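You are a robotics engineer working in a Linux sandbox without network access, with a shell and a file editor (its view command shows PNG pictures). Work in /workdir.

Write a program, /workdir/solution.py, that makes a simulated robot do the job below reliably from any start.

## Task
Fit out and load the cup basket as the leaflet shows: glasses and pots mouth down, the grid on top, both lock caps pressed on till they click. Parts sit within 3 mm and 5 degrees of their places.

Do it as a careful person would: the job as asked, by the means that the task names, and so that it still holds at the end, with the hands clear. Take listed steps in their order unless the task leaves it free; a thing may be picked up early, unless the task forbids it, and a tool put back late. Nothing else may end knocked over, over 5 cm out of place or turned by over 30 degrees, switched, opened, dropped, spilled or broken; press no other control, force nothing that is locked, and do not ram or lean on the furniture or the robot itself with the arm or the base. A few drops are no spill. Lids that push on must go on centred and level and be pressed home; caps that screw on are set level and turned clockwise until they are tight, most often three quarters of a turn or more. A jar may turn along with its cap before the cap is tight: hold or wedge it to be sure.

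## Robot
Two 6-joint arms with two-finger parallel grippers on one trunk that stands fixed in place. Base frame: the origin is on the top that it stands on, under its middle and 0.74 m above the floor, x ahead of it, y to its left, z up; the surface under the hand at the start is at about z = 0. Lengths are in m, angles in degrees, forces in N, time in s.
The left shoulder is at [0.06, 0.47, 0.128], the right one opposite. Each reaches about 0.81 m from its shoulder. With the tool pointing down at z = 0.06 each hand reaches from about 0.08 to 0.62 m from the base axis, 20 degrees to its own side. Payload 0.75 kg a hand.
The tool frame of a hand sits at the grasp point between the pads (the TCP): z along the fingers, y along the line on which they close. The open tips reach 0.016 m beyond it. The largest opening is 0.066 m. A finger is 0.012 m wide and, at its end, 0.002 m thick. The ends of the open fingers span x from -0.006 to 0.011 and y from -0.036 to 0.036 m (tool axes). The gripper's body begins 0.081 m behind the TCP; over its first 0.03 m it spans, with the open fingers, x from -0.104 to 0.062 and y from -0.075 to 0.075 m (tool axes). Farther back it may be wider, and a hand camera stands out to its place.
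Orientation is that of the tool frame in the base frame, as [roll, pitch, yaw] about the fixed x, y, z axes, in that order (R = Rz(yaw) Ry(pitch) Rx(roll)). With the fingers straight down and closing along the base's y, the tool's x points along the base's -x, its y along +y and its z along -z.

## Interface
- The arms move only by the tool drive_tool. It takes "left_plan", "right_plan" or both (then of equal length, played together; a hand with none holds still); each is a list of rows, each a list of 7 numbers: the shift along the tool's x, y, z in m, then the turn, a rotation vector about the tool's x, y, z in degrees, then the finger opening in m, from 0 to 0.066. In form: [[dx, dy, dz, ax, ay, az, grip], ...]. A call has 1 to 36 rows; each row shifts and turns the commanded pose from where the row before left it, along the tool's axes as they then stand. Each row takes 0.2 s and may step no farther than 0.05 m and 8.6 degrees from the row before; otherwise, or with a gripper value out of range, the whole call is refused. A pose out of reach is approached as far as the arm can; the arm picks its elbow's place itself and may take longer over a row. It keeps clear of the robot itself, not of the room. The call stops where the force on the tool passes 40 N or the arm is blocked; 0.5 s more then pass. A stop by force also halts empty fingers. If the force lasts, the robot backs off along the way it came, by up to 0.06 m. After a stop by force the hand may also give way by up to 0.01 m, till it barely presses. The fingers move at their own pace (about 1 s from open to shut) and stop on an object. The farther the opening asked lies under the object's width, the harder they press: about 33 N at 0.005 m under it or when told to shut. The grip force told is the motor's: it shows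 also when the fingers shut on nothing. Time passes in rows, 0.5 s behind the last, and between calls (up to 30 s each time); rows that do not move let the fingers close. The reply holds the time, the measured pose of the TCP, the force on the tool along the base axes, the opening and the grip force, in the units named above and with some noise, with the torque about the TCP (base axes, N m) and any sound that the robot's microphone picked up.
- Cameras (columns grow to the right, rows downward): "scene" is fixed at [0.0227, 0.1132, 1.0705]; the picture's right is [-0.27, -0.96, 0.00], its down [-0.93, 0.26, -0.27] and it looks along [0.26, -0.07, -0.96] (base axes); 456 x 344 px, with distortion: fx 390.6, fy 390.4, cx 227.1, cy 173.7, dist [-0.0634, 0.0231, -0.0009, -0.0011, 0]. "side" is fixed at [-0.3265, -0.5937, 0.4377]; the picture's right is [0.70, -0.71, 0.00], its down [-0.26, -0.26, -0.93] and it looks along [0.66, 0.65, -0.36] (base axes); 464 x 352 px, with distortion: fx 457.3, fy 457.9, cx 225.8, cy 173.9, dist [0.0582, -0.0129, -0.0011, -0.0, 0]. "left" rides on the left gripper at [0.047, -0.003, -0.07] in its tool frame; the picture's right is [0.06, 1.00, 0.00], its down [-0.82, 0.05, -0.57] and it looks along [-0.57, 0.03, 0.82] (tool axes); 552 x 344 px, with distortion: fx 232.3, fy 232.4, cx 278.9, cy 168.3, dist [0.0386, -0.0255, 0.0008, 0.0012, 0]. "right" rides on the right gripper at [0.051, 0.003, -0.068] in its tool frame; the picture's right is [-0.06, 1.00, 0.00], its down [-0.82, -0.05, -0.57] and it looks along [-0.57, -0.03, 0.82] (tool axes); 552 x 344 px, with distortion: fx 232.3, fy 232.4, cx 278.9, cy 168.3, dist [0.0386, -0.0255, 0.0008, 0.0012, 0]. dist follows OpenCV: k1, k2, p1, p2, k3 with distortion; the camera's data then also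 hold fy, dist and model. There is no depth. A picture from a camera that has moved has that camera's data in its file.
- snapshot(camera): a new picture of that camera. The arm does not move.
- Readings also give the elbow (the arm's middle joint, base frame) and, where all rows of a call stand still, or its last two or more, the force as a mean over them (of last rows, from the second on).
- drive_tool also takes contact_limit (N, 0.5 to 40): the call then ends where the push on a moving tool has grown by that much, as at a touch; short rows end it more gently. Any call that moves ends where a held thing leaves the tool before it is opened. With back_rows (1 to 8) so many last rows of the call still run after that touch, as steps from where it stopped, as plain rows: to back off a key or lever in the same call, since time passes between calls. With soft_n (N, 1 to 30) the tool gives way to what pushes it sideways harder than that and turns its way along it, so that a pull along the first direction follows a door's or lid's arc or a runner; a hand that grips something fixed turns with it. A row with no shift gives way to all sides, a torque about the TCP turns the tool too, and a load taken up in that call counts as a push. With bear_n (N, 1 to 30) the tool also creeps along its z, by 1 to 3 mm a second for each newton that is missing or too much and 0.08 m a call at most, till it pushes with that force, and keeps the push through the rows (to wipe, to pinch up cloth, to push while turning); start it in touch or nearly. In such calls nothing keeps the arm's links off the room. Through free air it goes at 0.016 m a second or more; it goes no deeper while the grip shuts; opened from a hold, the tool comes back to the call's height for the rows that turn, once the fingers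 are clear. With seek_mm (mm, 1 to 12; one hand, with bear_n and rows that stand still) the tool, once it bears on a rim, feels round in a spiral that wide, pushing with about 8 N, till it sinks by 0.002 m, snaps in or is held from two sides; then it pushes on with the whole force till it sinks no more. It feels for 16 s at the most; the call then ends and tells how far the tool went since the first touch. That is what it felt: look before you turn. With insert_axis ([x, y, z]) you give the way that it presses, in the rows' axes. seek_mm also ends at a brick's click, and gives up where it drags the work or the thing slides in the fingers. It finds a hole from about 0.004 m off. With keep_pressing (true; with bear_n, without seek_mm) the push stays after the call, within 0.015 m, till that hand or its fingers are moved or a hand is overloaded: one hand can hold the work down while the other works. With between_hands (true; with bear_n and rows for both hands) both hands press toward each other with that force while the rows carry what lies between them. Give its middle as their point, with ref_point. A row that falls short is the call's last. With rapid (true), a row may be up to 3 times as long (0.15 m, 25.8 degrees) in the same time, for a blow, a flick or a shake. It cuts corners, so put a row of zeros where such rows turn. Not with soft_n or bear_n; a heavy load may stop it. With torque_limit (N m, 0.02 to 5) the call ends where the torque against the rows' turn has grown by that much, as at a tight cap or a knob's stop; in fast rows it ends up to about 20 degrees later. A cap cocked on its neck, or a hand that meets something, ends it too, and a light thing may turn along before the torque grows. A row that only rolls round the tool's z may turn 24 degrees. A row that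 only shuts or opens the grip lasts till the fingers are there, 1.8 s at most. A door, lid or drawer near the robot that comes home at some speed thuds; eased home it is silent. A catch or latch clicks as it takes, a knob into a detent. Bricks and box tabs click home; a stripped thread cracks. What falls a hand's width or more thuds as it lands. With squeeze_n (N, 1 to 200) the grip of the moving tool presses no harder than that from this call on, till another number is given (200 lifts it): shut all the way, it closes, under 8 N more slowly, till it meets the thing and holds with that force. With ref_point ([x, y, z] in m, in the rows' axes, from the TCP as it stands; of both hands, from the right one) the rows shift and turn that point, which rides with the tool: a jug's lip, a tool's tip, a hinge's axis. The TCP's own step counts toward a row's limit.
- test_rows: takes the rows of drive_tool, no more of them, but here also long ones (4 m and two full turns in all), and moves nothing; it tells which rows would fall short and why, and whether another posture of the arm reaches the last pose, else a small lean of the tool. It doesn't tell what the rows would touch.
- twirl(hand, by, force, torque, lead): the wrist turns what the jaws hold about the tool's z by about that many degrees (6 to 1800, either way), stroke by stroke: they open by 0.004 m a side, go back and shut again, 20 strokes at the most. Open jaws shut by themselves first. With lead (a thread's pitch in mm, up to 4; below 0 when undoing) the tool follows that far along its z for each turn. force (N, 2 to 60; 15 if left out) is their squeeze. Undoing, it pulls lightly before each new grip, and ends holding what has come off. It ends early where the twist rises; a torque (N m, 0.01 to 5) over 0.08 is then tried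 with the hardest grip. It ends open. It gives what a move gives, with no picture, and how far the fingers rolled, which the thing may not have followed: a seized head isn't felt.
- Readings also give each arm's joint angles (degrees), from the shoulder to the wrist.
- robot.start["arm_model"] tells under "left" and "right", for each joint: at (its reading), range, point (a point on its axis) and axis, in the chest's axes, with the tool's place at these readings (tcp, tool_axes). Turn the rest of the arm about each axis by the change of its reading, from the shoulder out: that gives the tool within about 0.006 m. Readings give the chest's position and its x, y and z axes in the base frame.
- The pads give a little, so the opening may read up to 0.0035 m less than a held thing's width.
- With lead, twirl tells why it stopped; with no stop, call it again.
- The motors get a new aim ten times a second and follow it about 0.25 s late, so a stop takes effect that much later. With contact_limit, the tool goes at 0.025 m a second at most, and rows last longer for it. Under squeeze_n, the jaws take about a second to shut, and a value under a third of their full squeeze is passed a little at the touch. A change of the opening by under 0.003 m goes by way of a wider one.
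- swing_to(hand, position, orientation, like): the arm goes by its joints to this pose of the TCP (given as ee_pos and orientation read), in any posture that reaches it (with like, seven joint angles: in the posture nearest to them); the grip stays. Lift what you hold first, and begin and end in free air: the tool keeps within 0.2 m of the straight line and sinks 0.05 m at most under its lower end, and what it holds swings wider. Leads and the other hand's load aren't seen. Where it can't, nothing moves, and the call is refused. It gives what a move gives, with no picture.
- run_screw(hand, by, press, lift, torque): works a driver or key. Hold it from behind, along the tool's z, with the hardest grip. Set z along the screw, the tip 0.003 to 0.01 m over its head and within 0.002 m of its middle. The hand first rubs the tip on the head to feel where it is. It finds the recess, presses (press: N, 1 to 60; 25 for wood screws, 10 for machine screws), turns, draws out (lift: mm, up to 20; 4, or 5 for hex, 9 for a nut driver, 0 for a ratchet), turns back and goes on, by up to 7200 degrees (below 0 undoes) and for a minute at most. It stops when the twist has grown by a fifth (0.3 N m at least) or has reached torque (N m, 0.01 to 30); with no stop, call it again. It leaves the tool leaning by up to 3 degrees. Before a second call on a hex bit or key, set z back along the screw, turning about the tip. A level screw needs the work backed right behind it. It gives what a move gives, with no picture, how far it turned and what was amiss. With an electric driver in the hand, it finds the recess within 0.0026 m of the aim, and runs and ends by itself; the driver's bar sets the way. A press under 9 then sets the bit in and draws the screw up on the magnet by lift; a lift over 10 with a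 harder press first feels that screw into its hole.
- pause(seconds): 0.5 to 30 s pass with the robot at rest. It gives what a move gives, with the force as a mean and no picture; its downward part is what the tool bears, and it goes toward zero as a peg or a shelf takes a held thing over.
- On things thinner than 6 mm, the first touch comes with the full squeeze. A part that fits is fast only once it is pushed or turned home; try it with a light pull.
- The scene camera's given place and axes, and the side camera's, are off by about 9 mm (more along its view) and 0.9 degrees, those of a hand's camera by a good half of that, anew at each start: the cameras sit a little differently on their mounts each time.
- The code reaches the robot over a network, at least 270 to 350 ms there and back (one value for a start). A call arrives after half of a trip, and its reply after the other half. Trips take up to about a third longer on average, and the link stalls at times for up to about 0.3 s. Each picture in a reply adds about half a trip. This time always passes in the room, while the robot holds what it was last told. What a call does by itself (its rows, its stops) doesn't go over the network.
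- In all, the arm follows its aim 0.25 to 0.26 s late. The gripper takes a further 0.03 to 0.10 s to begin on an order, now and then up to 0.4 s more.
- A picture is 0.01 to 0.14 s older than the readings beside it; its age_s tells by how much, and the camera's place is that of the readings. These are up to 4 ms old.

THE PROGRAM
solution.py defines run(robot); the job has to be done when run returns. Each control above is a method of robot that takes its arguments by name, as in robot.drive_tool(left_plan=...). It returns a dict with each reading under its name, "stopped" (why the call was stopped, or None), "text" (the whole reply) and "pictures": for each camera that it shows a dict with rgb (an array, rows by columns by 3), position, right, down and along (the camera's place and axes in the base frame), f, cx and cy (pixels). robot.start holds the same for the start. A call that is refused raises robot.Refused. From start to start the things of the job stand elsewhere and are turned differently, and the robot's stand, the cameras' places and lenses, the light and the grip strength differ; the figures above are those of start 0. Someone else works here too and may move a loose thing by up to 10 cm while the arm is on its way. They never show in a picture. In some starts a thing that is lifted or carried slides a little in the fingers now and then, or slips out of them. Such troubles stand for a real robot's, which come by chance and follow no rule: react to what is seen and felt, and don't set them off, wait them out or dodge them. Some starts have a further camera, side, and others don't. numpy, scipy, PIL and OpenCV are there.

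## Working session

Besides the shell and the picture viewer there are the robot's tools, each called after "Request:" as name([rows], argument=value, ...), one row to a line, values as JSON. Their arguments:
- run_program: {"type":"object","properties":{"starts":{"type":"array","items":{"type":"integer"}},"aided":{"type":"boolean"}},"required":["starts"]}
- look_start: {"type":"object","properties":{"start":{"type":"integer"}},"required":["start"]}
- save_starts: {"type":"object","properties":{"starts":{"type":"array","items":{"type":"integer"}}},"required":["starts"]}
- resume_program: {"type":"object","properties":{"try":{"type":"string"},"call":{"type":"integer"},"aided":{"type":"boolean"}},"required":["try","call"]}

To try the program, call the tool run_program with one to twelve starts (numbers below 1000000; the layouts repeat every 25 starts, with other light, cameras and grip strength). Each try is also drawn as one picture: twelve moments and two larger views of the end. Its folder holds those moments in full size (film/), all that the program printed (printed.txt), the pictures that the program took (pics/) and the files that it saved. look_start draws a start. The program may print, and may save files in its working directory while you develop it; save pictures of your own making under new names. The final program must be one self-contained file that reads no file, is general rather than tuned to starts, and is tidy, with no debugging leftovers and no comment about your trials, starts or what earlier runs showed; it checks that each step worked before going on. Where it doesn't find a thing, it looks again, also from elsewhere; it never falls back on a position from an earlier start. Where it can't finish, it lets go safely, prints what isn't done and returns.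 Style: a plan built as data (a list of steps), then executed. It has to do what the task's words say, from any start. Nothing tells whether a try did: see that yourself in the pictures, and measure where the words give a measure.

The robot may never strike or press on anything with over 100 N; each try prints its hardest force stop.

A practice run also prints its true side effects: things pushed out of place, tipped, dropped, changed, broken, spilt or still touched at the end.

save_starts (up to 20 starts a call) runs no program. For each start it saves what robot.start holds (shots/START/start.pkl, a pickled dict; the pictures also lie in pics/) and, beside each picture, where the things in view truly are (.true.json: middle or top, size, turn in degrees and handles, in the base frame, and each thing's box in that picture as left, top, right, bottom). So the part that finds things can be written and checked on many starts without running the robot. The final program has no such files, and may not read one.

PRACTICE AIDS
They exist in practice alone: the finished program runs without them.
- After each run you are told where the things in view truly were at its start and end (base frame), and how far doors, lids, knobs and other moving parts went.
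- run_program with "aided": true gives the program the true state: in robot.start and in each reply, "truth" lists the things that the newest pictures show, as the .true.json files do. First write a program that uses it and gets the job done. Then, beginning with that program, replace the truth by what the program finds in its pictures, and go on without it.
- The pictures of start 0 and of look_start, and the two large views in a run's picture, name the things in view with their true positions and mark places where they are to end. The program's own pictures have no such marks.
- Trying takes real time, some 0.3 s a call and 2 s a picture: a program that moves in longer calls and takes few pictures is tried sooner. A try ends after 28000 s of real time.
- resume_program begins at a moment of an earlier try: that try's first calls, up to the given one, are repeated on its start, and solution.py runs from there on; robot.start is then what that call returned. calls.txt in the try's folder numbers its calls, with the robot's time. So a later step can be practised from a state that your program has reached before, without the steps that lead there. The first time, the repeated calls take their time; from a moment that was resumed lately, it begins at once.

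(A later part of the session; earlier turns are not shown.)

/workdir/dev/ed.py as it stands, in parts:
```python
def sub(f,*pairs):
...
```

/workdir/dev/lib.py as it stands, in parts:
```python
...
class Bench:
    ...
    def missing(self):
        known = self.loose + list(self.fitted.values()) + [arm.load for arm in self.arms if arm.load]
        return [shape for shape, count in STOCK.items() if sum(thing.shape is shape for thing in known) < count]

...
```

Request:
run_program(starts=[226,227,228,232,234,236,238,239,241,244,248,251])

```text
start 226: the program ran to its end; ended at 1350 s after 739 calls; force stops 0; side effects: none; picture: runs/063_start226/film.png
truly, at the start (base frame, m): 
truly, at the end (base frame, m): cup basket middle [0.38, -0.019, 0.048], turned 89.0 degrees; long divider middle [0.412, -0.019, 0.03], turned -91.0 degrees; cross divider middle [0.379, -0.053, 0.03], turned -1.0 degrees; long divider middle [0.348, -0.018, 0.03], turned -91.0 degrees; cross divider middle [0.381, 0.015, 0.03], turned -1.0 degrees; shot glass middle [0.316, -0.016, 0.038], turned 12.0 degrees; shot glass middle [0.317, 0.052, 0.038], turned 156.0 degrees; shot glass middle [0.315, -0.086, 0.038], turned -146.0 degrees; sauce pot middle [0.381, 0.05, 0.035], turned 118.0 degrees; sauce pot middle [0.38, -0.018, 0.035], turned 100.0 degrees; sauce pot middle [0.378, -0.086, 0.035], turned -122.0 degrees; cream pot middle [0.445, 0.049, 0.036], turned -155.0 degrees; cream pot middle [0.443, -0.087, 0.036], turned 152.0 degrees; cream pot middle [0.444, -0.018, 0.036], turned 91.0 degrees; cover grid middle [0.379, -0.02, 0.091], turned -90.0 degrees; lock cap middle [0.379, -0.132, 0.091], turned 29.0 degrees
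Trouble: the right arm stopped: stopped in row 9 (right hand): the held thing left the tool; the commanded pose is now the measured one.

start 227: the program ran to its end; ended at 1740 s after 880 calls; force stops 1, the hardest at 46 N; side effects: none; picture: runs/063_start227/film.png
truly, at the start (base frame, m): 
truly, at the end (base frame, m): cup basket middle [0.409, -0.056, 0.048], turned -98.0 degrees; long divider middle [0.44, -0.061, 0.03], turned -98.0 degrees; cross divider middle [0.403, -0.09, 0.03], turned -8.0 degrees; long divider middle [0.377, -0.051, 0.03], turned -98.0 degrees; cross divider middle [0.414, -0.022, 0.03], turned -8.0 degrees; shot glass middle [0.345, -0.047, 0.038], turned 80.0 degrees; shot glass middle [0.355, 0.021, 0.038], turned 99.0 degrees; shot glass middle [0.336, -0.113, 0.038], turned -170.0 degrees; sauce pot middle [0.419, 0.011, 0.035], turned 63.0 degrees; sauce pot middle [0.399, -0.122, 0.035], turned 80.0 degrees; sauce pot middle [0.41, -0.056, 0.035], turned 65.0 degrees; cream pot middle [0.461, -0.133, 0.036], turned 62.0 degrees; cream pot middle [0.481, 0.003, 0.036], turned 74.0 degrees; cream pot middle [0.472, -0.065, 0.036], turned 139.0 degrees; cover grid middle [0.409, -0.057, 0.091], turned 82.0 degrees; lock cap middle [0.392, -0.167, 0.091], turned -103.0 degrees
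Trouble: the right arm stopped: stopped in row 9 (right hand): the held thing left the tool; the commanded pose is now the measured one.
Trouble: the right arm stopped: stopped in row 9 (right hand): the held thing left the tool; the commanded pose is now the measured one.
Trouble: something is in the way of the left hand.
Trouble: something is in the way of the left hand.
Trouble: the left arm stopped: stopped in row 8 (left hand): the force on the tool passed its limit at 46 N (the readings are from after the stop); the commanded pose is now the measured one.

start 228: the program ran to its end; ended at 1168 s after 695 calls; force stops 0; side effects: none; picture: runs/063_start228/film.png
truly, at the start (base frame, m): 
truly, at the end (base frame, m): cup basket middle [0.349, 0.047, 0.048], turned 9.0 degrees; long divider middle [0.345, 0.079, 0.03], turned 9.0 degrees; cross divider middle [0.383, 0.052, 0.03], turned -81.0 degrees; long divider middle [0.355, 0.016, 0.03], turned 9.0 degrees; cross divider middle [0.316, 0.042, 0.03], turned -81.0 degrees; shot glass middle [0.427, -0.006, 0.038], turned 75.0 degrees; shot glass middle [0.292, -0.026, 0.038], turned -176.0 degrees; shot glass middle [0.359, -0.015, 0.038], turned 150.0 degrees; sauce pot middle [0.282, 0.037, 0.035], turned 56.0 degrees; sauce pot middle [0.35, 0.047, 0.035], turned 92.0 degrees; sauce pot middle [0.416, 0.058, 0.035], turned 93.0 degrees; cream pot middle [0.341, 0.111, 0.036], turned 161.0 degrees; cream pot middle [0.272, 0.099, 0.036], turned 136.0 degrees; cream pot middle [0.408, 0.122, 0.036], turned 55.0 degrees; cover grid middle [0.35, 0.047, 0.091], turned 9.0 degrees; lock cap middle [0.461, 0.065, 0.091], turned 111.0 degrees

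start 232: the program ran to its end; ended at 1192 s after 654 calls; force stops 0; side effects: none; picture: runs/063_start232/film.png
truly, at the start (base frame, m): 
truly, at the end (base frame, m): cup basket middle [0.413, -0.031, 0.048], turned -92.0 degrees; long divider middle [0.382, -0.03, 0.03], turned -92.0 degrees; cross divider middle [0.413, -0.066, 0.03], turned -2.0 degrees; long divider middle [0.446, -0.032, 0.03], turned -92.0 degrees; cross divider middle [0.415, 0.003, 0.03], turned -2.0 degrees; shot glass middle [0.35, -0.029, 0.038], turned 80.0 degrees; shot glass middle [0.352, 0.039, 0.038], turned 153.0 degrees; shot glass middle [0.348, -0.097, 0.038], turned 5.0 degrees; sauce pot middle [0.413, -0.031, 0.035], turned 82.0 degrees; sauce pot middle [0.411, -0.099, 0.035], turned 142.0 degrees; sauce pot middle [0.415, 0.037, 0.035], turned 155.0 degrees; cream pot middle [0.477, -0.033, 0.036], turned -40.0 degrees; cream pot middle [0.479, 0.035, 0.036], turned 138.0 degrees; cream pot middle [0.475, -0.101, 0.036], turned 152.0 degrees; cover grid middle [0.414, -0.032, 0.091], turned 88.0 degrees; lock cap middle [0.417, 0.082, 0.091], turned -31.0 degrees
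Trouble: the right arm stopped: stopped in row 8 (right hand): the held thing left the tool; the commanded pose is now the measured one.

start 234: the program ran to its end; ended at 1350 s after 779 calls; force stops 0; side effects: none; picture: runs/063_start234/film.png
truly, at the start (base frame, m): 
truly, at the end (base frame, m): cup basket middle [0.364, 0.04, 0.048], turned -97.0 degrees; long divider middle [0.396, 0.036, 0.03], turned -97.0 degrees; cross divider middle [0.361, 0.006, 0.03], turned -7.0 degrees; long divider middle [0.333, 0.044, 0.03], turned -97.0 degrees; cross divider middle [0.369, 0.074, 0.03], turned -7.0 degrees; shot glass middle [0.309, 0.115, 0.038], turned 124.0 degrees; shot glass middle [0.301, 0.049, 0.038], turned 82.0 degrees; shot glass middle [0.293, -0.02, 0.038], turned 131.0 degrees; sauce pot middle [0.365, 0.041, 0.035], turned 109.0 degrees; sauce pot middle [0.372, 0.108, 0.035], turned 165.0 degrees; sauce pot middle [0.355, -0.028, 0.035], turned 81.0 degrees; cream pot middle [0.436, 0.099, 0.036], turned -144.0 degrees; cream pot middle [0.42, -0.035, 0.036], turned -29.0 degrees; cream pot middle [0.429, 0.033, 0.036], turned 53.0 degrees; cover grid middle [0.365, 0.041, 0.091], turned -97.0 degrees; lock cap middle [0.378, 0.153, 0.091], turned -53.0 degrees
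Trouble: a cream pot does not sit right.
Trouble: the right arm stopped: stopped in row 10 (right hand): the held thing left the tool; the commanded pose is now the measured one.

start 236: the program ran to its end; ended at 1063 s after 629 calls; force stops 0; side effects: none; picture: runs/063_start236/film.png
truly, at the start (base frame, m): 
truly, at the end (base frame, m): cup basket middle [0.391, -0.05, 0.048], turned -95.0 degrees; long divider middle [0.423, -0.054, 0.03], turned -95.0 degrees; cross divider middle [0.389, -0.085, 0.03], turned -5.0 degrees; long divider middle [0.359, -0.048, 0.03], turned -95.0 degrees; cross divider middle [0.394, -0.017, 0.03], turned -5.0 degrees; shot glass middle [0.327, -0.044, 0.038], turned 44.0 degrees; shot glass middle [0.333, 0.023, 0.038], turned 111.0 degrees; shot glass middle [0.322, -0.112, 0.038], turned 165.0 degrees; sauce pot middle [0.397, 0.018, 0.035], turned 92.0 degrees; sauce pot middle [0.385, -0.118, 0.035], turned 143.0 degrees; sauce pot middle [0.392, -0.051, 0.035], turned -177.0 degrees; cream pot middle [0.461, 0.012, 0.036], turned 131.0 degrees; cream pot middle [0.455, -0.056, 0.036], turned 98.0 degrees; cream pot middle [0.449, -0.123, 0.036], turned 33.0 degrees; cover grid middle [0.392, -0.051, 0.091], turned -95.0 degrees; lock cap middle [0.401, 0.062, 0.091], turned 78.0 degrees

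start 238: the program ran to its end; ended at 1353 s after 794 calls; force stops 0; side effects: none; picture: runs/063_start238/film.png
truly, at the start (base frame, m): 
truly, at the end (base frame, m): cup basket middle [0.327, 0.032, 0.048], turned 17.0 degrees; long divider middle [0.318, 0.063, 0.03], turned 17.0 degrees; cross divider middle [0.36, 0.042, 0.03], turned -73.0 degrees; long divider middle [0.336, 0.002, 0.03], turned 17.0 degrees; cross divider middle [0.294, 0.022, 0.03], turned -73.0 degrees; shot glass middle [0.345, -0.029, 0.038], turned 87.0 degrees; shot glass middle [0.28, -0.048, 0.038], turned 156.0 degrees; shot glass middle [0.411, -0.009, 0.038], turned 154.0 degrees; sauce pot middle [0.327, 0.033, 0.035], turned 106.0 degrees; sauce pot middle [0.262, 0.013, 0.035], turned 55.0 degrees; sauce pot middle [0.392, 0.053, 0.035], turned 83.0 degrees; cream pot middle [0.244, 0.076, 0.036], turned 179.0 degrees; cream pot middle [0.308, 0.094, 0.036], turned 176.0 degrees; cream pot middle [0.374, 0.114, 0.036], turned 123.0 degrees; cover grid middle [0.327, 0.032, 0.091], turned -164.0 degrees; lock cap middle [0.219, 0.0, 0.091], turned -121.0 degrees
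Trouble: a cross divider does not sit right.
Trouble: the grid is not where it was.

start 239: the program ran to its end; ended at 1133 s after 640 calls; force stops 0; side effects: none; picture: runs/063_start239/film.png
truly, at the start (base frame, m): 
truly, at the end (base frame, m): cup basket middle [0.314, -0.013, 0.048], turned -84.0 degrees; long divider middle [0.346, -0.009, 0.03], turned -84.0 degrees; cross divider middle [0.317, -0.047, 0.03], turned -174.0 degrees; long divider middle [0.282, -0.016, 0.03], turned -84.0 degrees; cross divider middle [0.311, 0.021, 0.03], turned 6.0 degrees; shot glass middle [0.251, -0.019, 0.038], turned 27.0 degrees; shot glass middle [0.243, 0.049, 0.038], turned 116.0 degrees; shot glass middle [0.258, -0.087, 0.038], turned 15.0 degrees; sauce pot middle [0.307, 0.056, 0.035], turned 86.0 degrees; sauce pot middle [0.322, -0.079, 0.035], turned 78.0 degrees; sauce pot middle [0.314, -0.014, 0.035], turned 94.0 degrees; cream pot middle [0.378, -0.004, 0.036], turned 93.0 degrees; cream pot middle [0.386, -0.073, 0.036], turned 51.0 degrees; cream pot middle [0.371, 0.063, 0.036], turned 105.0 degrees; cover grid middle [0.314, -0.013, 0.091], turned -84.0 degrees; lock cap middle [0.326, -0.125, 0.091], turned -4.0 degrees

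start 241: the program ran to its end; ended at 979 s after 575 calls; force stops 0; side effects: none; picture: runs/063_start241/film.png
truly, at the start (base frame, m): 
truly, at the end (base frame, m): cup basket middle [0.365, 0.057, 0.048], turned 8.0 degrees; long divider middle [0.36, 0.088, 0.03], turned 8.0 degrees; cross divider middle [0.399, 0.061, 0.03], turned -82.0 degrees; long divider middle [0.37, 0.025, 0.03], turned 8.0 degrees; cross divider middle [0.332, 0.051, 0.03], turned -82.0 degrees; shot glass middle [0.442, 0.003, 0.038], turned 37.0 degrees; shot glass middle [0.308, -0.016, 0.038], turned 170.0 degrees; shot glass middle [0.375, -0.006, 0.038], turned -170.0 degrees; sauce pot middle [0.366, 0.057, 0.035], turned 43.0 degrees; sauce pot middle [0.433, 0.067, 0.035], turned 14.0 degrees; sauce pot middle [0.298, 0.046, 0.035], turned 106.0 degrees; cream pot middle [0.289, 0.11, 0.036], turned 106.0 degrees; cream pot middle [0.423, 0.13, 0.036], turned 156.0 degrees; cream pot middle [0.355, 0.12, 0.036], turned 147.0 degrees; cover grid middle [0.364, 0.057, 0.091], turned 8.0 degrees; lock cap middle [0.253, 0.04, 0.091], turned 20.0 degrees

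start 244: the program ran to its end; ended at 1081 s after 641 calls; force stops 0; side effects: none; picture: runs/063_start244/film.png
truly, at the start (base frame, m): 
truly, at the end (base frame, m): cup basket middle [0.411, -0.009, 0.048], turned -89.0 degrees; long divider middle [0.443, -0.009, 0.03], turned -89.0 degrees; cross divider middle [0.413, -0.044, 0.03], turned 1.0 degrees; long divider middle [0.379, -0.01, 0.03], turned -89.0 degrees; cross divider middle [0.411, 0.024, 0.03], turned 1.0 degrees; shot glass middle [0.346, 0.058, 0.038], turned 37.0 degrees; shot glass middle [0.348, -0.011, 0.038], turned 89.0 degrees; shot glass middle [0.349, -0.077, 0.038], turned 104.0 degrees; sauce pot middle [0.411, 0.058, 0.035], turned 114.0 degrees; sauce pot middle [0.412, -0.01, 0.035], turned 80.0 degrees; sauce pot middle [0.414, -0.077, 0.035], turned -148.0 degrees; cream pot middle [0.474, 0.059, 0.036], turned 82.0 degrees; cream pot middle [0.476, -0.008, 0.036], turned 23.0 degrees; cream pot middle [0.477, -0.076, 0.036], turned 47.0 degrees; cover grid middle [0.411, -0.008, 0.091], turned -89.0 degrees; lock cap middle [0.409, 0.104, 0.091], turned -13.0 degrees

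start 248: the program did not end by itself; ended at 897 s after 522 calls; force stops 0; side effects: sauce pot is still touched; picture: runs/063_start248/film.png
truly, at the start (base frame, m): 
truly, at the end (base frame, m): cup basket middle [0.335, 0.093, 0.048], turned -83.0 degrees; long divider middle [0.367, 0.096, 0.03], turned -83.0 degrees; cross divider middle [0.34, 0.059, 0.03], turned 7.0 degrees; long divider middle [0.303, 0.089, 0.03], turned -83.0 degrees; cross divider middle [0.332, 0.127, 0.03], turned -173.0 degrees; shot glass middle [0.223, -0.14, 0.033], turned 104.0 degrees; shot glass middle [0.391, -0.335, 0.033], turned 104.0 degrees; shot glass middle [0.443, -0.219, 0.033], turned 78.0 degrees; sauce pot middle [0.297, -0.156, 0.03], turned 81.0 degrees; sauce pot middle [0.335, 0.093, 0.039], turned 158.0 degrees; sauce pot middle [0.327, 0.159, 0.035], turned 132.0 degrees; cream pot middle [0.391, 0.168, 0.036], turned -150.0 degrees; cream pot middle [0.407, 0.033, 0.036], turned 51.0 degrees; cream pot middle [0.399, 0.101, 0.036], turned 140.0 degrees; cover grid middle [0.29, 0.354, 0.017], turned -97.0 degrees; lock cap middle [0.214, -0.059, 0.011], turned 172.0 degrees

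start 251: the program ran to its end; ended at 1017 s after 590 calls; force stops 0; side effects: none; picture: runs/063_start251/film.png
truly, at the start (base frame, m): 
truly, at the end (base frame, m): cup basket middle [0.344, -0.029, 0.048], turned 83.0 degrees; long divider middle [0.376, -0.033, 0.03], turned -97.0 degrees; cross divider middle [0.34, -0.063, 0.03], turned -7.0 degrees; long divider middle [0.313, -0.025, 0.03], turned -96.0 degrees; cross divider middle [0.348, 0.004, 0.03], turned -7.0 degrees; shot glass middle [0.281, -0.021, 0.038], turned 46.0 degrees; shot glass middle [0.289, 0.047, 0.038], turned 151.0 degrees; shot glass middle [0.274, -0.089, 0.038], turned -146.0 degrees; sauce pot middle [0.352, 0.039, 0.035], turned 112.0 degrees; sauce pot middle [0.344, -0.029, 0.035], turned 63.0 degrees; sauce pot middle [0.337, -0.096, 0.035], turned -98.0 degrees; cream pot middle [0.416, 0.032, 0.036], turned 139.0 degrees; cream pot middle [0.4, -0.104, 0.036], turned 146.0 degrees; cream pot middle [0.408, -0.035, 0.036], turned 85.0 degrees; cover grid middle [0.344, -0.03, 0.091], turned -96.0 degrees; lock cap middle [0.331, -0.141, 0.091], turned 24.0 degrees
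```

```bash
cd /workdir && cat <<'EOF' | python3 dev/score.py
226 380 -19 89|316 -16 317 52 315 -86|381 50 380 -18 378 -86|445 49 443 -87 444 -18
227 409 -56 -98|345 -47 355 21 336 -113|419 11 399 -122 410 -56|461 -133 481 3 472 -65
228 349 47 9|427 -6 292 -26 359 -15|282 37 350 47 416 58|341 111 272 99 408 122
232 413 -31 -92|350 -29 352 39 348 -97|413 -31 411 -99 415 37|477 -33 479 35 475 -101
234 364 40 -97|309 115 301 49 293 -20|365 41 372 108 355 -28|436 99 420 -35 429 33
236 391 -50 -95|327 -44 333 23 322 -112|397 18 385 -118 392 -51|461 12 455 -56 449 -123
238 327 32 17|345 -29 280 -48 411 -9|327 33 262 13 392 53|244 76 308 94 374 114
239 314 -13 -84|251 -19 243 49 258 -87|307 56 322 -79 314 -14|378 -4 386 -73 371 63
241 365 57 8|442 3 308 -16 375 -6|366 57 433 67 298 46|289 110 423 130 355 120
244 411 -9 -89|346 58 348 -11 349 -77|411 58 412 -10 414 -77|474 59 476 -8 477 -76
251 344 -29 83|281 -21 289 47 274 -89|352 39 344 -29 337 -96|416 32 400 -104 408 -35
EOF
ls -la --time-style=full-iso runs/063_start248 runs/063_start251 | cut -c1-120; cat runs/063_start248/printed.txt; tail -n 150 runs/063_start248/calls.txt | awk '{printf "%s:%s:%s ", $1,$2,substr($4,1,2)}'; echo; ls -la --time-style=full-iso runs/063_start248/pics | tail -n 8; ls runs/063_start248/pics/*.png | wc -l; ls -ld --time-style=full-iso runs/063_start*/film.png; free -m; ls -d runs/062*
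```

```text
226 max 2.1 [1.9 1.9 0.2] [1.  1.  1.3] [1.1 1.1 2.1]
227 max 2.1 [0.6 0.8 1.4] [0.6 1.4 1. ] [2.1 1.  0.4]
228 max 2.2 [0.9 0.9 1.2] [0.7 1.  0.4] [2.2 0.6 2.2]
232 max 1.4 [1.  0.6 1.4] [0.  0.4 0.4] [0.2 0.4 0.5]
234 max 1.7 [0.4 1.3 0.9] [1.4 0.6 0.9] [0.7 0.8 1.7]
236 max 1.4 [0.5 0.4 0.7] [0.3 0.3 1.4] [0.4 0.5 0.4]
238 max 2.8 [0.7 1.3 0.4] [1.  0.9 1.1] [2.8 0.8 1.1]
239 max 2.3 [0.9 1.1 0.6] [1.4 1.9 1. ] [2.3 1.6 1.7]
241 max 1.6 [0.8 1.4 1.2] [1.  0.9 1.6] [0.9 0.5 1.2]
244 max 1.8 [0.2 1.3 1.4] [1.5 1.4 1.8] [1.1 1.  0.8]
251 max 1.9 [0.6 0.7 1.8] [0.6 0.  1.4] [1.3 0.8 1.9]
runs/063_start248:
total 1560
drwxr-xr-x   4 agent agent    4096 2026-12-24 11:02:51.351374601 +0000 .
drwxr-xr-x 278 agent agent   12288 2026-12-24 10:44:24.535327918 +0000 ..
-rw-r--r--   1 agent agent   11456 1970-01-01 00:00:00.000000000 +0000 calls.txt
drwxr-xr-x   2 agent agent    4096 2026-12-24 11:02:51.303374599 +0000 film
-rw-r--r--   1 agent agent 1427511 1970-01-01 00:00:00.000000000 +0000 film.png
drwxr-xr-x   2 agent agent   20480 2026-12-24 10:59:43.490682193 +0000 pics
-rw-r--r--   1 agent agent       0 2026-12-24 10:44:24.899327933 +0000 printed.txt
-rw-r--r--   1 agent agent  106748 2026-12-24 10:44:24.542306810 +0000 solution.py

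runs/063_start251:
total 1536
drwxr-xr-x   4 agent agent    4096 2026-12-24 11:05:37.371381604 +0000 .
drwxr-xr-x 278 agent agent   12288 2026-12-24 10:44:24.535327918 +0000 ..
-rw-r--r--   1 agent agent   12982 1970-01-01 00:00:00.000000000 +0000 calls.txt
drwxr-xr-x   2 agent agent    4096 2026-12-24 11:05:37.131381594 +0000 film
-rw-r--r--   1 agent agent 1398746 1970-01-01 00:00:00.000000000 +0000 film.png
drwxr-xr-x   2 agent agent   20480 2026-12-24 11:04:41.587379251 +0000 pics
-rw-r--r--   1 agent agent       0 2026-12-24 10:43:08.269797016 +0000 printed.txt
-rw-r--r--   1 agent agent  106748 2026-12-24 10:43:07.954502081 +0000 solution.py
373:692.6:sn 374:693.1:sn 375:694.7:dr 376:695.8:dr 377:696.8:dr 378:697.2:sn 379:697.7:sn 380:699.1:dr 381:700.1:dr 382:701.1:dr 383:702.2:dr 384:703.2:dr 385:704.4:dr 386:705.4:dr 387:706.5:dr 388:706.8:sn 389:707.3:sn 390:708.7:dr 391:709.0:sn 392:709.5:sn 393:710.9:dr 394:712.0:dr 395:712.3:sn 396:712.8:sn 397:714.6:dr 398:716.2:dr 399:718.5:dr 400:720.1:dr 401:720.4:sn 402:721.0:sn 403:727.5:dr 404:728.8:dr 405:733.0:dr 406:733.4:sn 407:736.1:dr 408:736.4:sn 409:737.7:dr 410:739.9:dr 411:741.0:dr 412:742.0:dr 413:743.8:dr 414:746.5:dr 415:750.7:dr 416:751.1:sn 417:751.6:sn 418:753.2:dr 419:754.2:dr 420:754.6:sn 421:755.1:sn 422:758.7:dr 423:760.0:dr 424:761.0:dr 425:762.0:dr 426:762.4:sn 427:762.9:sn 428:764.3:dr 429:765.3:dr 430:766.5:dr 431:766.8:sn 432:767.4:sn 433:768.9:dr 434:770.5:dr 435:772.8:dr 436:774.4:dr 437:774.8:sn 438:775.3:sn 439:783.2:dr 440:784.6:dr 441:787.6:dr 442:788.1:sn 443:790.9:dr 444:791.2:sn 445:792.6:dr 446:794.9:dr 447:797.2:dr 448:799.9:dr 449:805.6:dr 450:805.9:sn 451:806.4:sn 452:808.6:dr 453:808.9:sn 454:809.5:sn 455:812.9:dr 456:813.9:dr 457:814.9:dr 458:816.2:dr 459:817.2:dr 460:818.2:dr 461:818.6:sn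 462:819.1:sn 463:820.5:dr 464:821.5:dr 465:822.6:dr 466:823.6:dr 467:824.6:dr 468:825.7:dr 469:826.7:dr 470:827.7:dr 471:828.1:sn 472:828.6:sn 473:830.0:dr 474:830.3:sn 475:830.9:sn 476:832.5:dr 477:834.1:dr 478:836.3:dr 479:838.2:dr 480:838.5:sn 481:839.0:sn 482:846.9:dr 483:848.2:dr 484:851.4:dr 485:851.8:sn 486:854.5:dr 487:854.9:sn 488:856.1:dr 489:858.1:dr 490:859.2:dr 491:861.0:dr 492:863.6:dr 493:868.1:dr 494:868.5:sn 495:869.0:sn 496:871.0:dr 497:871.3:sn 498:871.9:sn 499:875.5:dr 500:876.5:dr 501:877.5:dr 502:878.6:dr 503:879.6:dr 504:880.6:dr 505:881.0:sn 506:881.5:sn 507:882.9:dr 508:883.9:dr 509:885.0:dr 510:886.0:dr 511:887.1:dr 512:887.5:sn 513:888.0:sn 514:889.4:dr 515:889.7:sn 516:890.2:sn 517:891.9:dr 518:893.2:dr 519:893.5:sn 520:894.0:sn 521:895.4:dr 522:896.5:dr 
-rw-r--r-- 1 agent agent    275 1970-01-01 00:00:00.000000000 +0000 565_right.json
-rw-r--r-- 1 agent agent 294294 1970-01-01 00:00:00.000000000 +0000 565_right.png
-rw-r--r-- 1 agent agent    278 1970-01-01 00:00:00.000000000 +0000 566_left.json
-rw-r--r-- 1 agent agent 238970 1970-01-01 00:00:00.000000000 +0000 566_left.png
-rw-r--r-- 1 agent agent    274 1970-01-01 00:00:00.000000000 +0000 569_right.json
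-rw-r--r-- 1 agent agent 295925 1970-01-01 00:00:00.000000000 +0000 569_right.png
-rw-r--r-- 1 agent agent    278 1970-01-01 00:00:00.000000000 +0000 570_left.json
-rw-r--r-- 1 agent agent 240870 1970-01-01 00:00:00.000000000 +0000 570_left.png
194
-rw-r--r-- 1 agent agent 1316271 1970-01-01 00:00:00.000000000 +0000 runs/063_start226/film.png
-rw-r--r-- 1 agent agent 1354115 1970-01-01 00:00:00.000000000 +0000 runs/063_start227/film.png
-rw-r--r-- 1 agent agent 1351347 1970-01-01 00:00:00.000000000 +0000 runs/063_start228/film.png
-rw-r--r-- 1 agent agent 1377979 1970-01-01 00:00:00.000000000 +0000 runs/063_start232/film.png
-rw-r--r-- 1 agent agent 1417391 1970-01-01 00:00:00.000000000 +0000 runs/063_start234/film.png
-rw-r--r-- 1 agent agent 1312536 1970-01-01 00:00:00.000000000 +0000 runs/063_start236/film.png
-rw-r--r-- 1 agent agent 1224280 1970-01-01 00:00:00.000000000 +0000 runs/063_start238/film.png
-rw-r--r-- 1 agent agent 1344618 1970-01-01 00:00:00.000000000 +0000 runs/063_start239/film.png
-rw-r--r-- 1 agent agent 1324719 1970-01-01 00:00:00.000000000 +0000 runs/063_start241/film.png
-rw-r--r-- 1 agent agent 1358926 1970-01-01 00:00:00.000000000 +0000 runs/063_start244/film.png
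-rw-r--r-- 1 agent agent 1427511 1970-01-01 00:00:00.000000000 +0000 runs/063_start248/film.png
-rw-r--r-- 1 agent agent 1398746 1970-01-01 00:00:00.000000000 +0000 runs/063_start251/film.png
               total        used        free      shared  buff/cache   available
Mem:            3984         449        3296          13         533        3534
Swap:              0           0           0ls: cannot access 'runs/062*': No such file or directory
```

View /workdir/runs/063_start248/film.png

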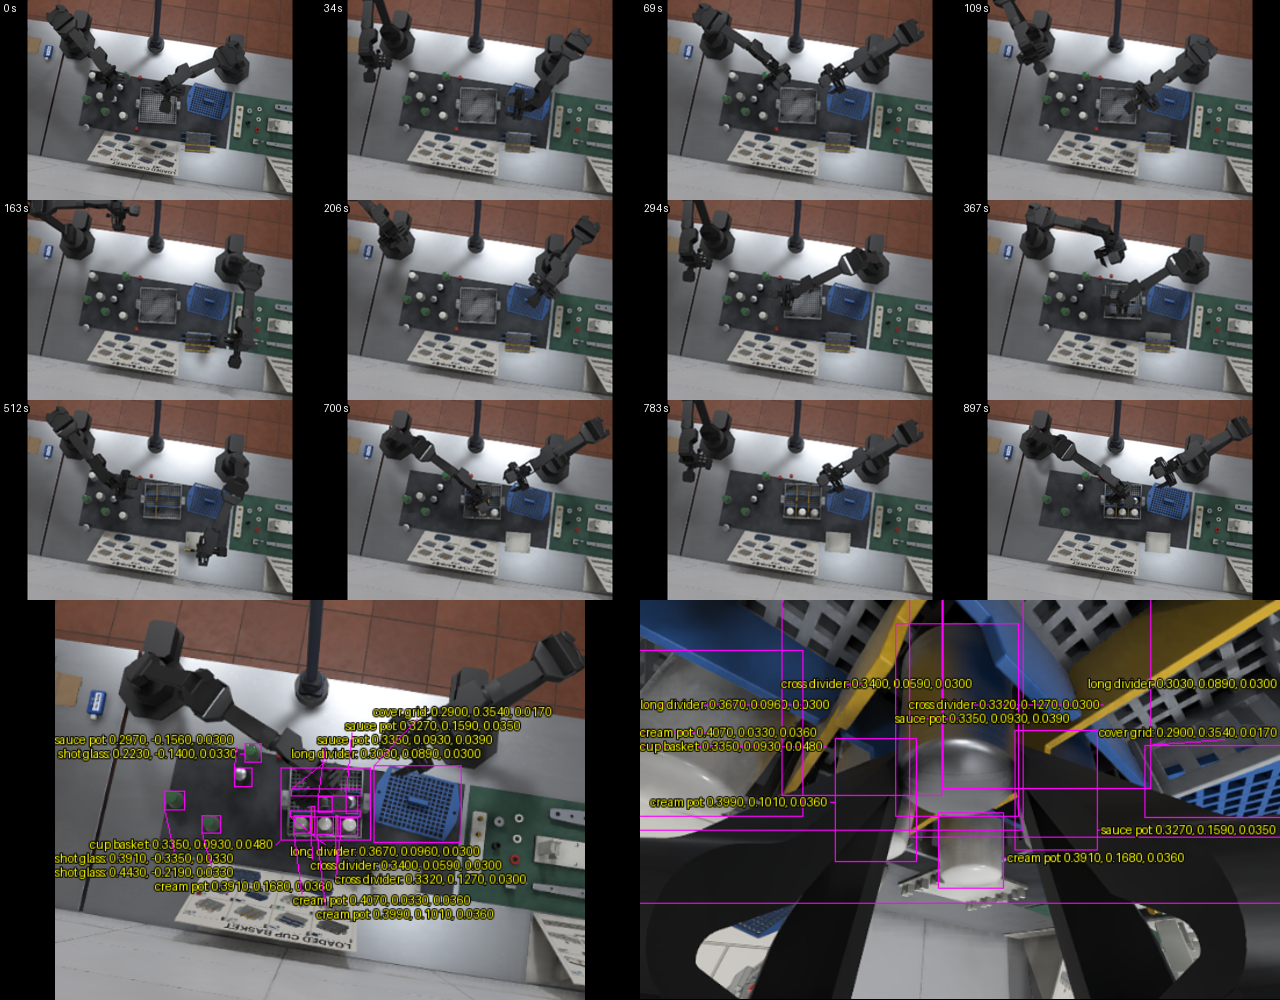

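View /workdir/runs/063_start227/film.png

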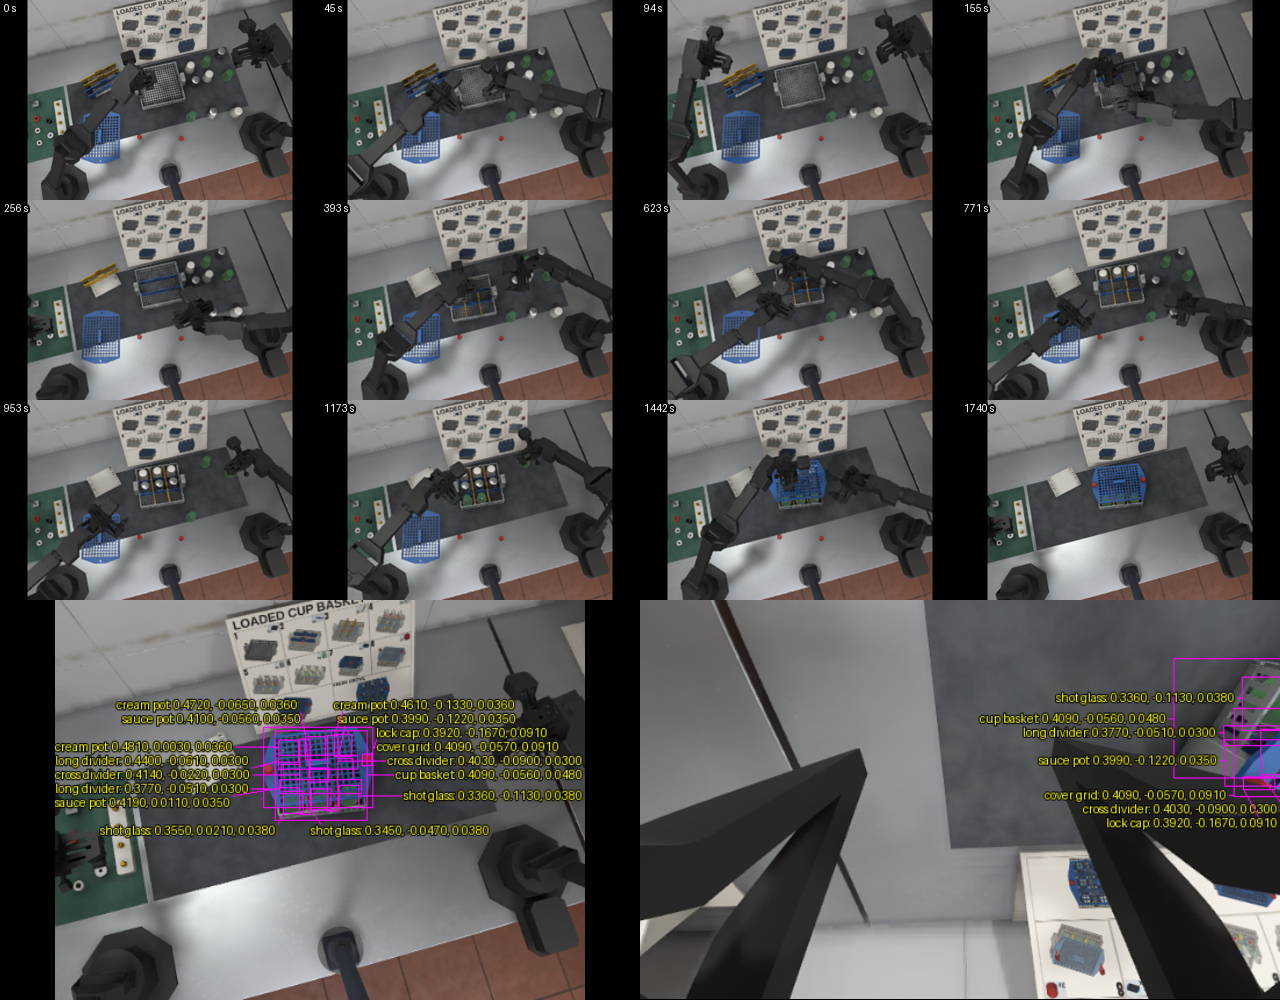

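```bash
cd /workdir && grep -n "channels\|fields" src/*.py; sed -n '/def channel/,/^$/p;/def field/,/^$/p;/^def sweep/,/^$/p;/^def best_of/,/^$/p' src/c_vision.py; awk '$2>1240{printf "%s:%s:%s ", $1,int($2),substr($4,1,2)}' runs/063_start227/calls.txt; echo; ls runs/063_start227/pics | grep png | tail -n 75 | tr '\n' ' '
```

```text
src/c_vision.py:55:        self.channels, self.fields = {}, {}
src/c_vision.py:92:        if colour not in self.channels:
src/c_vision.py:93:            self.channels[colour] = cv2.GaussianBlur(CHANNELS[colour](*cv2.split(self.rgb)), (0, 0), 0.6)
src/c_vision.py:94:        return self.channels[colour]
src/c_vision.py:97:        if (colour, blur) not in self.fields:
src/c_vision.py:98:            self.fields[colour, blur] = edge_field(self.channel(colour), colour, blur, self.blocked == 0)
src/c_vision.py:99:        return self.fields[colour, blur]
    def channel(self, colour):
        if colour not in self.channels:
            self.channels[colour] = cv2.GaussianBlur(CHANNELS[colour](*cv2.split(self.rgb)), (0, 0), 0.6)
        return self.channels[colour]

    def field(self, colour, blur):
        if (colour, blur) not in self.fields:
            self.fields[colour, blur] = edge_field(self.channel(colour), colour, blur, self.blocked == 0)
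        return self.fields[colour, blur]

def sweep(shot, shape, guess, span, swivels=(0,), count=1, grain=1.0):
    """Slide and swivel the outline about the guess; the best (score, pose) pairs, best first."""
    rows = shape.outline
    level = np.median(carry(guess, rows[:, :3])[:, 2])
    centre = np.r_[guess[:2, 3], level]
    cell = grain * max(norm(shot.eye - centre) / shot.picture['f'], shape.radius / 100)

def best_of(shots, shape, frames, covers=(), lead=0.0):
    """Of poses near the first one, the one that agrees best with the pictures; the first has a lead."""
    scores, _ = agreement(shots, shape, frames, covers, 1.5)
    scores[0] += lead
    return frames[scores.argmax()]

632:1243:dr 633:1249:dr 634:1249:sn 635:1252:dr 636:1252:sn 637:1254:dr 638:1258:dr 639:1259:dr 640:1261:dr 641:1263:dr 642:1265:dr 643:1266:dr 644:1269:dr 645:1271:dr 646:1275:dr 647:1279:dr 648:1280:sn 649:1285:dr 650:1288:dr 651:1288:sn 652:1289:sn 653:1294:dr 654:1300:dr 655:1301:sn 656:1303:dr 657:1304:dr 658:1305:dr 659:1306:sn 660:1308:dr 661:1309:dr 662:1311:dr 663:1312:dr 664:1316:dr 665:1317:dr 666:1319:dr 667:1320:dr 668:1324:dr 669:1326:dr 670:1332:dr 671:1332:sn 672:1335:dr 673:1338:dr 674:1338:sn 675:1339:sn 676:1345:dr 677:1351:dr 678:1352:sn 679:1354:dr 680:1355:sn 681:1356:dr 682:1360:dr 683:1361:dr 684:1364:dr 685:1366:dr 686:1367:dr 687:1369:dr 688:1372:dr 689:1374:dr 690:1378:dr 691:1383:dr 692:1383:sn 693:1388:dr 694:1391:dr 695:1392:sn 696:1392:sn 697:1398:dr 698:1400:dr 699:1405:dr 700:1405:sn 701:1406:sn 702:1411:dr 703:1412:sn 704:1415:dr 705:1415:sn 706:1417:dr 707:1418:dr 708:1420:dr 709:1421:dr 710:1423:dr 711:1425:dr 712:1427:dr 713:1428:dr 714:1429:dr 715:1430:dr 716:1431:dr 717:1434:dr 718:1435:dr 719:1441:dr 720:1441:sn 721:1442:sn 722:1444:dr 723:1445:sn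 724:1446:dr 725:1449:dr 726:1451:dr 727:1456:dr 728:1458:dr 729:1459:sn 730:1463:dr 731:1466:dr 732:1468:dr 733:1468:sn 734:1470:dr 735:1472:dr 736:1473:dr 737:1475:dr 738:1476:dr 739:1478:dr 740:1479:dr 741:1480:dr 742:1483:dr 743:1488:dr 744:1489:sw 745:1492:dr 746:1495:dr 747:1496:sn 748:1500:dr 749:1503:dr 750:1505:dr 751:1505:sn 752:1507:dr 753:1509:dr 754:1512:dr 755:1515:dr 756:1517:dr 757:1520:dr 758:1524:dr 759:1527:dr 760:1528:sn 761:1528:sn 762:1534:dr 763:1536:dr 764:1541:dr 765:1542:sn 766:1543:sn 767:1548:dr 768:1548:sn 769:1551:dr 770:1552:sn 771:1553:dr 772:1556:dr 773:1557:dr 774:1559:dr 775:1561:dr 776:1563:dr 777:1568:dr 778:1568:sn 779:1569:sn 780:1571:dr 781:1572:sn 782:1574:dr 783:1576:dr 784:1577:dr 785:1578:sn 786:1580:dr 787:1581:sn 788:1584:dr 789:1585:dr 790:1588:dr 791:1590:dr 792:1591:sn 793:1597:dr 794:1599:dr 795:1603:dr 796:1603:sn 797:1606:dr 798:1607:sn 799:1609:dr 800:1611:dr 801:1612:dr 802:1614:dr 803:1615:dr 804:1617:dr 805:1619:dr 806:1622:dr 807:1623:sn 808:1624:sn 809:1626:dr 810:1627:dr 811:1629:dr 812:1630:dr 813:1631:dr 814:1633:dr 815:1634:dr 816:1636:dr 817:1636:sn 818:1637:sn 819:1639:dr 820:1640:dr 821:1641:dr 822:1642:dr 823:1644:dr 824:1645:dr 825:1647:dr 826:1647:sn 827:1648:sn 828:1651:dr 829:1651:sn 830:1652:sn 831:1654:dr 832:1655:dr 833:1656:dr 834:1658:dr 835:1659:dr 836:1660:dr 837:1662:dr 838:1664:dr 839:1667:dr 840:1667:sn 841:1668:sn 842:1672:dr 843:1675:dr 844:1679:dr 845:1680:sn 846:1682:dr 847:1683:sn 848:1685:dr 849:1686:dr 850:1688:dr 851:1690:dr 852:1691:dr 853:1692:dr 854:1694:dr 855:1696:dr 856:1701:dr 857:1701:sn 858:1702:sn 859:1705:dr 860:1706:dr 861:1707:dr 862:1708:dr 863:1709:sn 864:1710:sn 865:1713:dr 866:1713:sn 867:1714:sn 868:1716:dr 869:1717:dr 870:1718:dr 871:1720:dr 872:1721:dr 873:1722:dr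 874:1724:dr 875:1726:dr 876:1728:dr 877:1729:sn 878:1730:sn 879:1735:dr 880:1739:dr 
645_right.png 653_right.png 654_left.png 657_right.png 658_left.png 663_right.png 664_left.png 670_right.png 671_left.png 678_right.png 679_left.png 684_right.png 685_left.png 689_left.png 690_right.png 693_right.png 695_right.png 707_left.png 710_left.png 711_right.png 714_left.png 719_left.png 731_left.png 734_left.png 735_right.png 738_right.png 740_right.png 753_left.png 756_left.png 757_right.png 761_left.png 762_right.png 764_left.png 766_left.png 781_right.png 782_left.png 785_left.png 791_right.png 795_left.png 809_right.png 813_left.png 823_left.png 824_right.png 828_left.png 829_right.png 831_left.png 833_left.png 841_right.png 842_left.png 844_left.png 848_left.png 850_left.png 855_left.png 860_left.png 862_left.png 871_left.png 872_right.png 881_left.png 882_right.png 890_left.png 891_right.png 893_left.png 894_right.png 904_left.png 905_right.png 909_right.png 911_right.png 922_right.png 923_left.png 928_right.png 929_left.png 931_right.png 932_left.png 942_right.png 943_left.png 
```

```bash
cd /workdir && ./py - <<'EOF'
from ed import sub
sub('c',
'''    def channel(self, colour):''',
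'''    def afresh(self):
        """A copy without the filtered pictures, which take much memory."""
        shot = copy.copy(self)
        shot.channels, shot.fields = {}, {}
        return shot

    def channel(self, colour):''')
sub('f',
'''            self.album += shots
''','''            self.album += [shot.afresh() for shot in shots]
''',
'''            shots = sorted((shot for shot in self.album if''','''            shots = sorted((shot.afresh() for shot in self.album if''',
'''        self.vain_surveys += bool(self.missing())
''','''        self.album = []
        self.vain_surveys += bool(self.missing())
''')
from PIL import Image,ImageDraw
fs='761_left 762_right 764_left 766_left 781_right 782_left 785_left 791_right 795_left 809_right 813_left 823_left'.split()
M=Image.new('RGB',(552*3,344*4))
for i,f in enumerate(fs):
    im=Image.open('runs/063_start227/pics/'+f+'.png').convert('RGB').resize((552,344)).rotate(180);ImageDraw.Draw(im).text((5,5),f,fill=(255,255,0));M.paste(im,((i%3)*552,(i//3)*344))
M.save('/tmp/m.png')
EOF
python3 dev/build.py; python3 dev/lint.py; ./py dev/z7.py; sed -n '/^def sweep/,/^def /p' src/c_vision.py
```

```text
unused def run
local edges {'eye'}
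local width_in {'tool'}
undefined set()
2128 lines; >120: 0 >130: 0
import (110, 110)
[354.32 -44.41   1.66 -95.94   0.18] [ 547.78 -104.72    0.      0.     30.  ] [array([-0.04, -0.01,  0.  ,  0.11,  0.02, -0.05]), array([ 0.03, -0.01, -0.  , -0.07,  0.02,  0.03])]
cal (133, 265)
(148, 265)
(154, 265)
(154, 265)
(154, 265)
(154, 265)
(161, 265)
(164, 265)
(176, 265)
(178, 265)
(181, 265)
(182, 265)
survey (157, 265) 0
def sweep(shot, shape, guess, span, swivels=(0,), count=1, grain=1.0):
    """Slide and swivel the outline about the guess; the best (score, pose) pairs, best first."""
    rows = shape.outline
    level = np.median(carry(guess, rows[:, :3])[:, 2])
    centre = np.r_[guess[:2, 3], level]
    cell = grain * max(norm(shot.eye - centre) / shot.picture['f'], shape.radius / 100)

    def flattened(points):
        return (shot.eye + (points - shot.eye) * ((level - shot.eye[2]) / (points[:, 2:] - shot.eye[2])))[:, :2]

    stencils = []
    for degrees in swivels:
        points, ahead, outside = (flattened(carry(swivelled(guess, degrees), rows[:, :3] + 0.1 * step))
                                  for step in (0, rows[:, 3:6], rows[:, 6:]))
        ways = unsigned(outward_normals(ahead - points, outside - points) @ (1, 1j), shape.colour)
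        stencils.append((np.round((points - centre[:2]) / cell).astype(int), ways))
    margin, slide = max(abs(cells).max() for cells, _ in stencils), int(span / cell) + 1
    ticks = np.arange(-margin - slide, margin + slide + 1) * cell
    pixels = shot.project(np.stack(np.broadcast_arrays(ticks, ticks[:, None], 0), -1) + centre)
    field = edge_field(sample(shot.channel(shape.colour), pixels), shape.colour, 1.0, shot.shows(pixels))
    scores = np.full((2 * slide + 1,) * 2, -1, np.float32)
    angles = np.zeros_like(scores)
    for degrees, (cells, ways) in zip(swivels, stencils):
        stencil = np.zeros((2 * margin + 1, 2 * margin + 1, 2), np.float32)
        np.add.at(stencil, (cells[:, 1] + margin, cells[:, 0] + margin), np.c_[ways.real, ways.imag] / len(ways))
        score = cv2.matchTemplate(field, stencil, cv2.TM_CCORR)
        angles[score > scores] = degrees
        scores = np.maximum(score, scores)
    peaks = []
    for _ in range(count):
        row, column = np.unravel_index(scores.argmax(), scores.shape)
        frame = shift((column - slide) * cell, (row - slide) * cell) @ swivelled(guess, angles[row, column])
        peaks.append((float(scores[row, column]), frame))
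        covered = (carry(frame, shape.cloud)[:, :2] - centre[:2]) / cell + slide
        hull = cv2.convexHull(np.vstack([covered, (column, row)]).astype(np.int32))
        cv2.fillConvexPoly(scores, hull, -1)
        cv2.polylines(scores, [hull], True, -1, int(16 / cell) + 1)
    return peaks


def agreement(shots, shape, frames, covers, blur):
```

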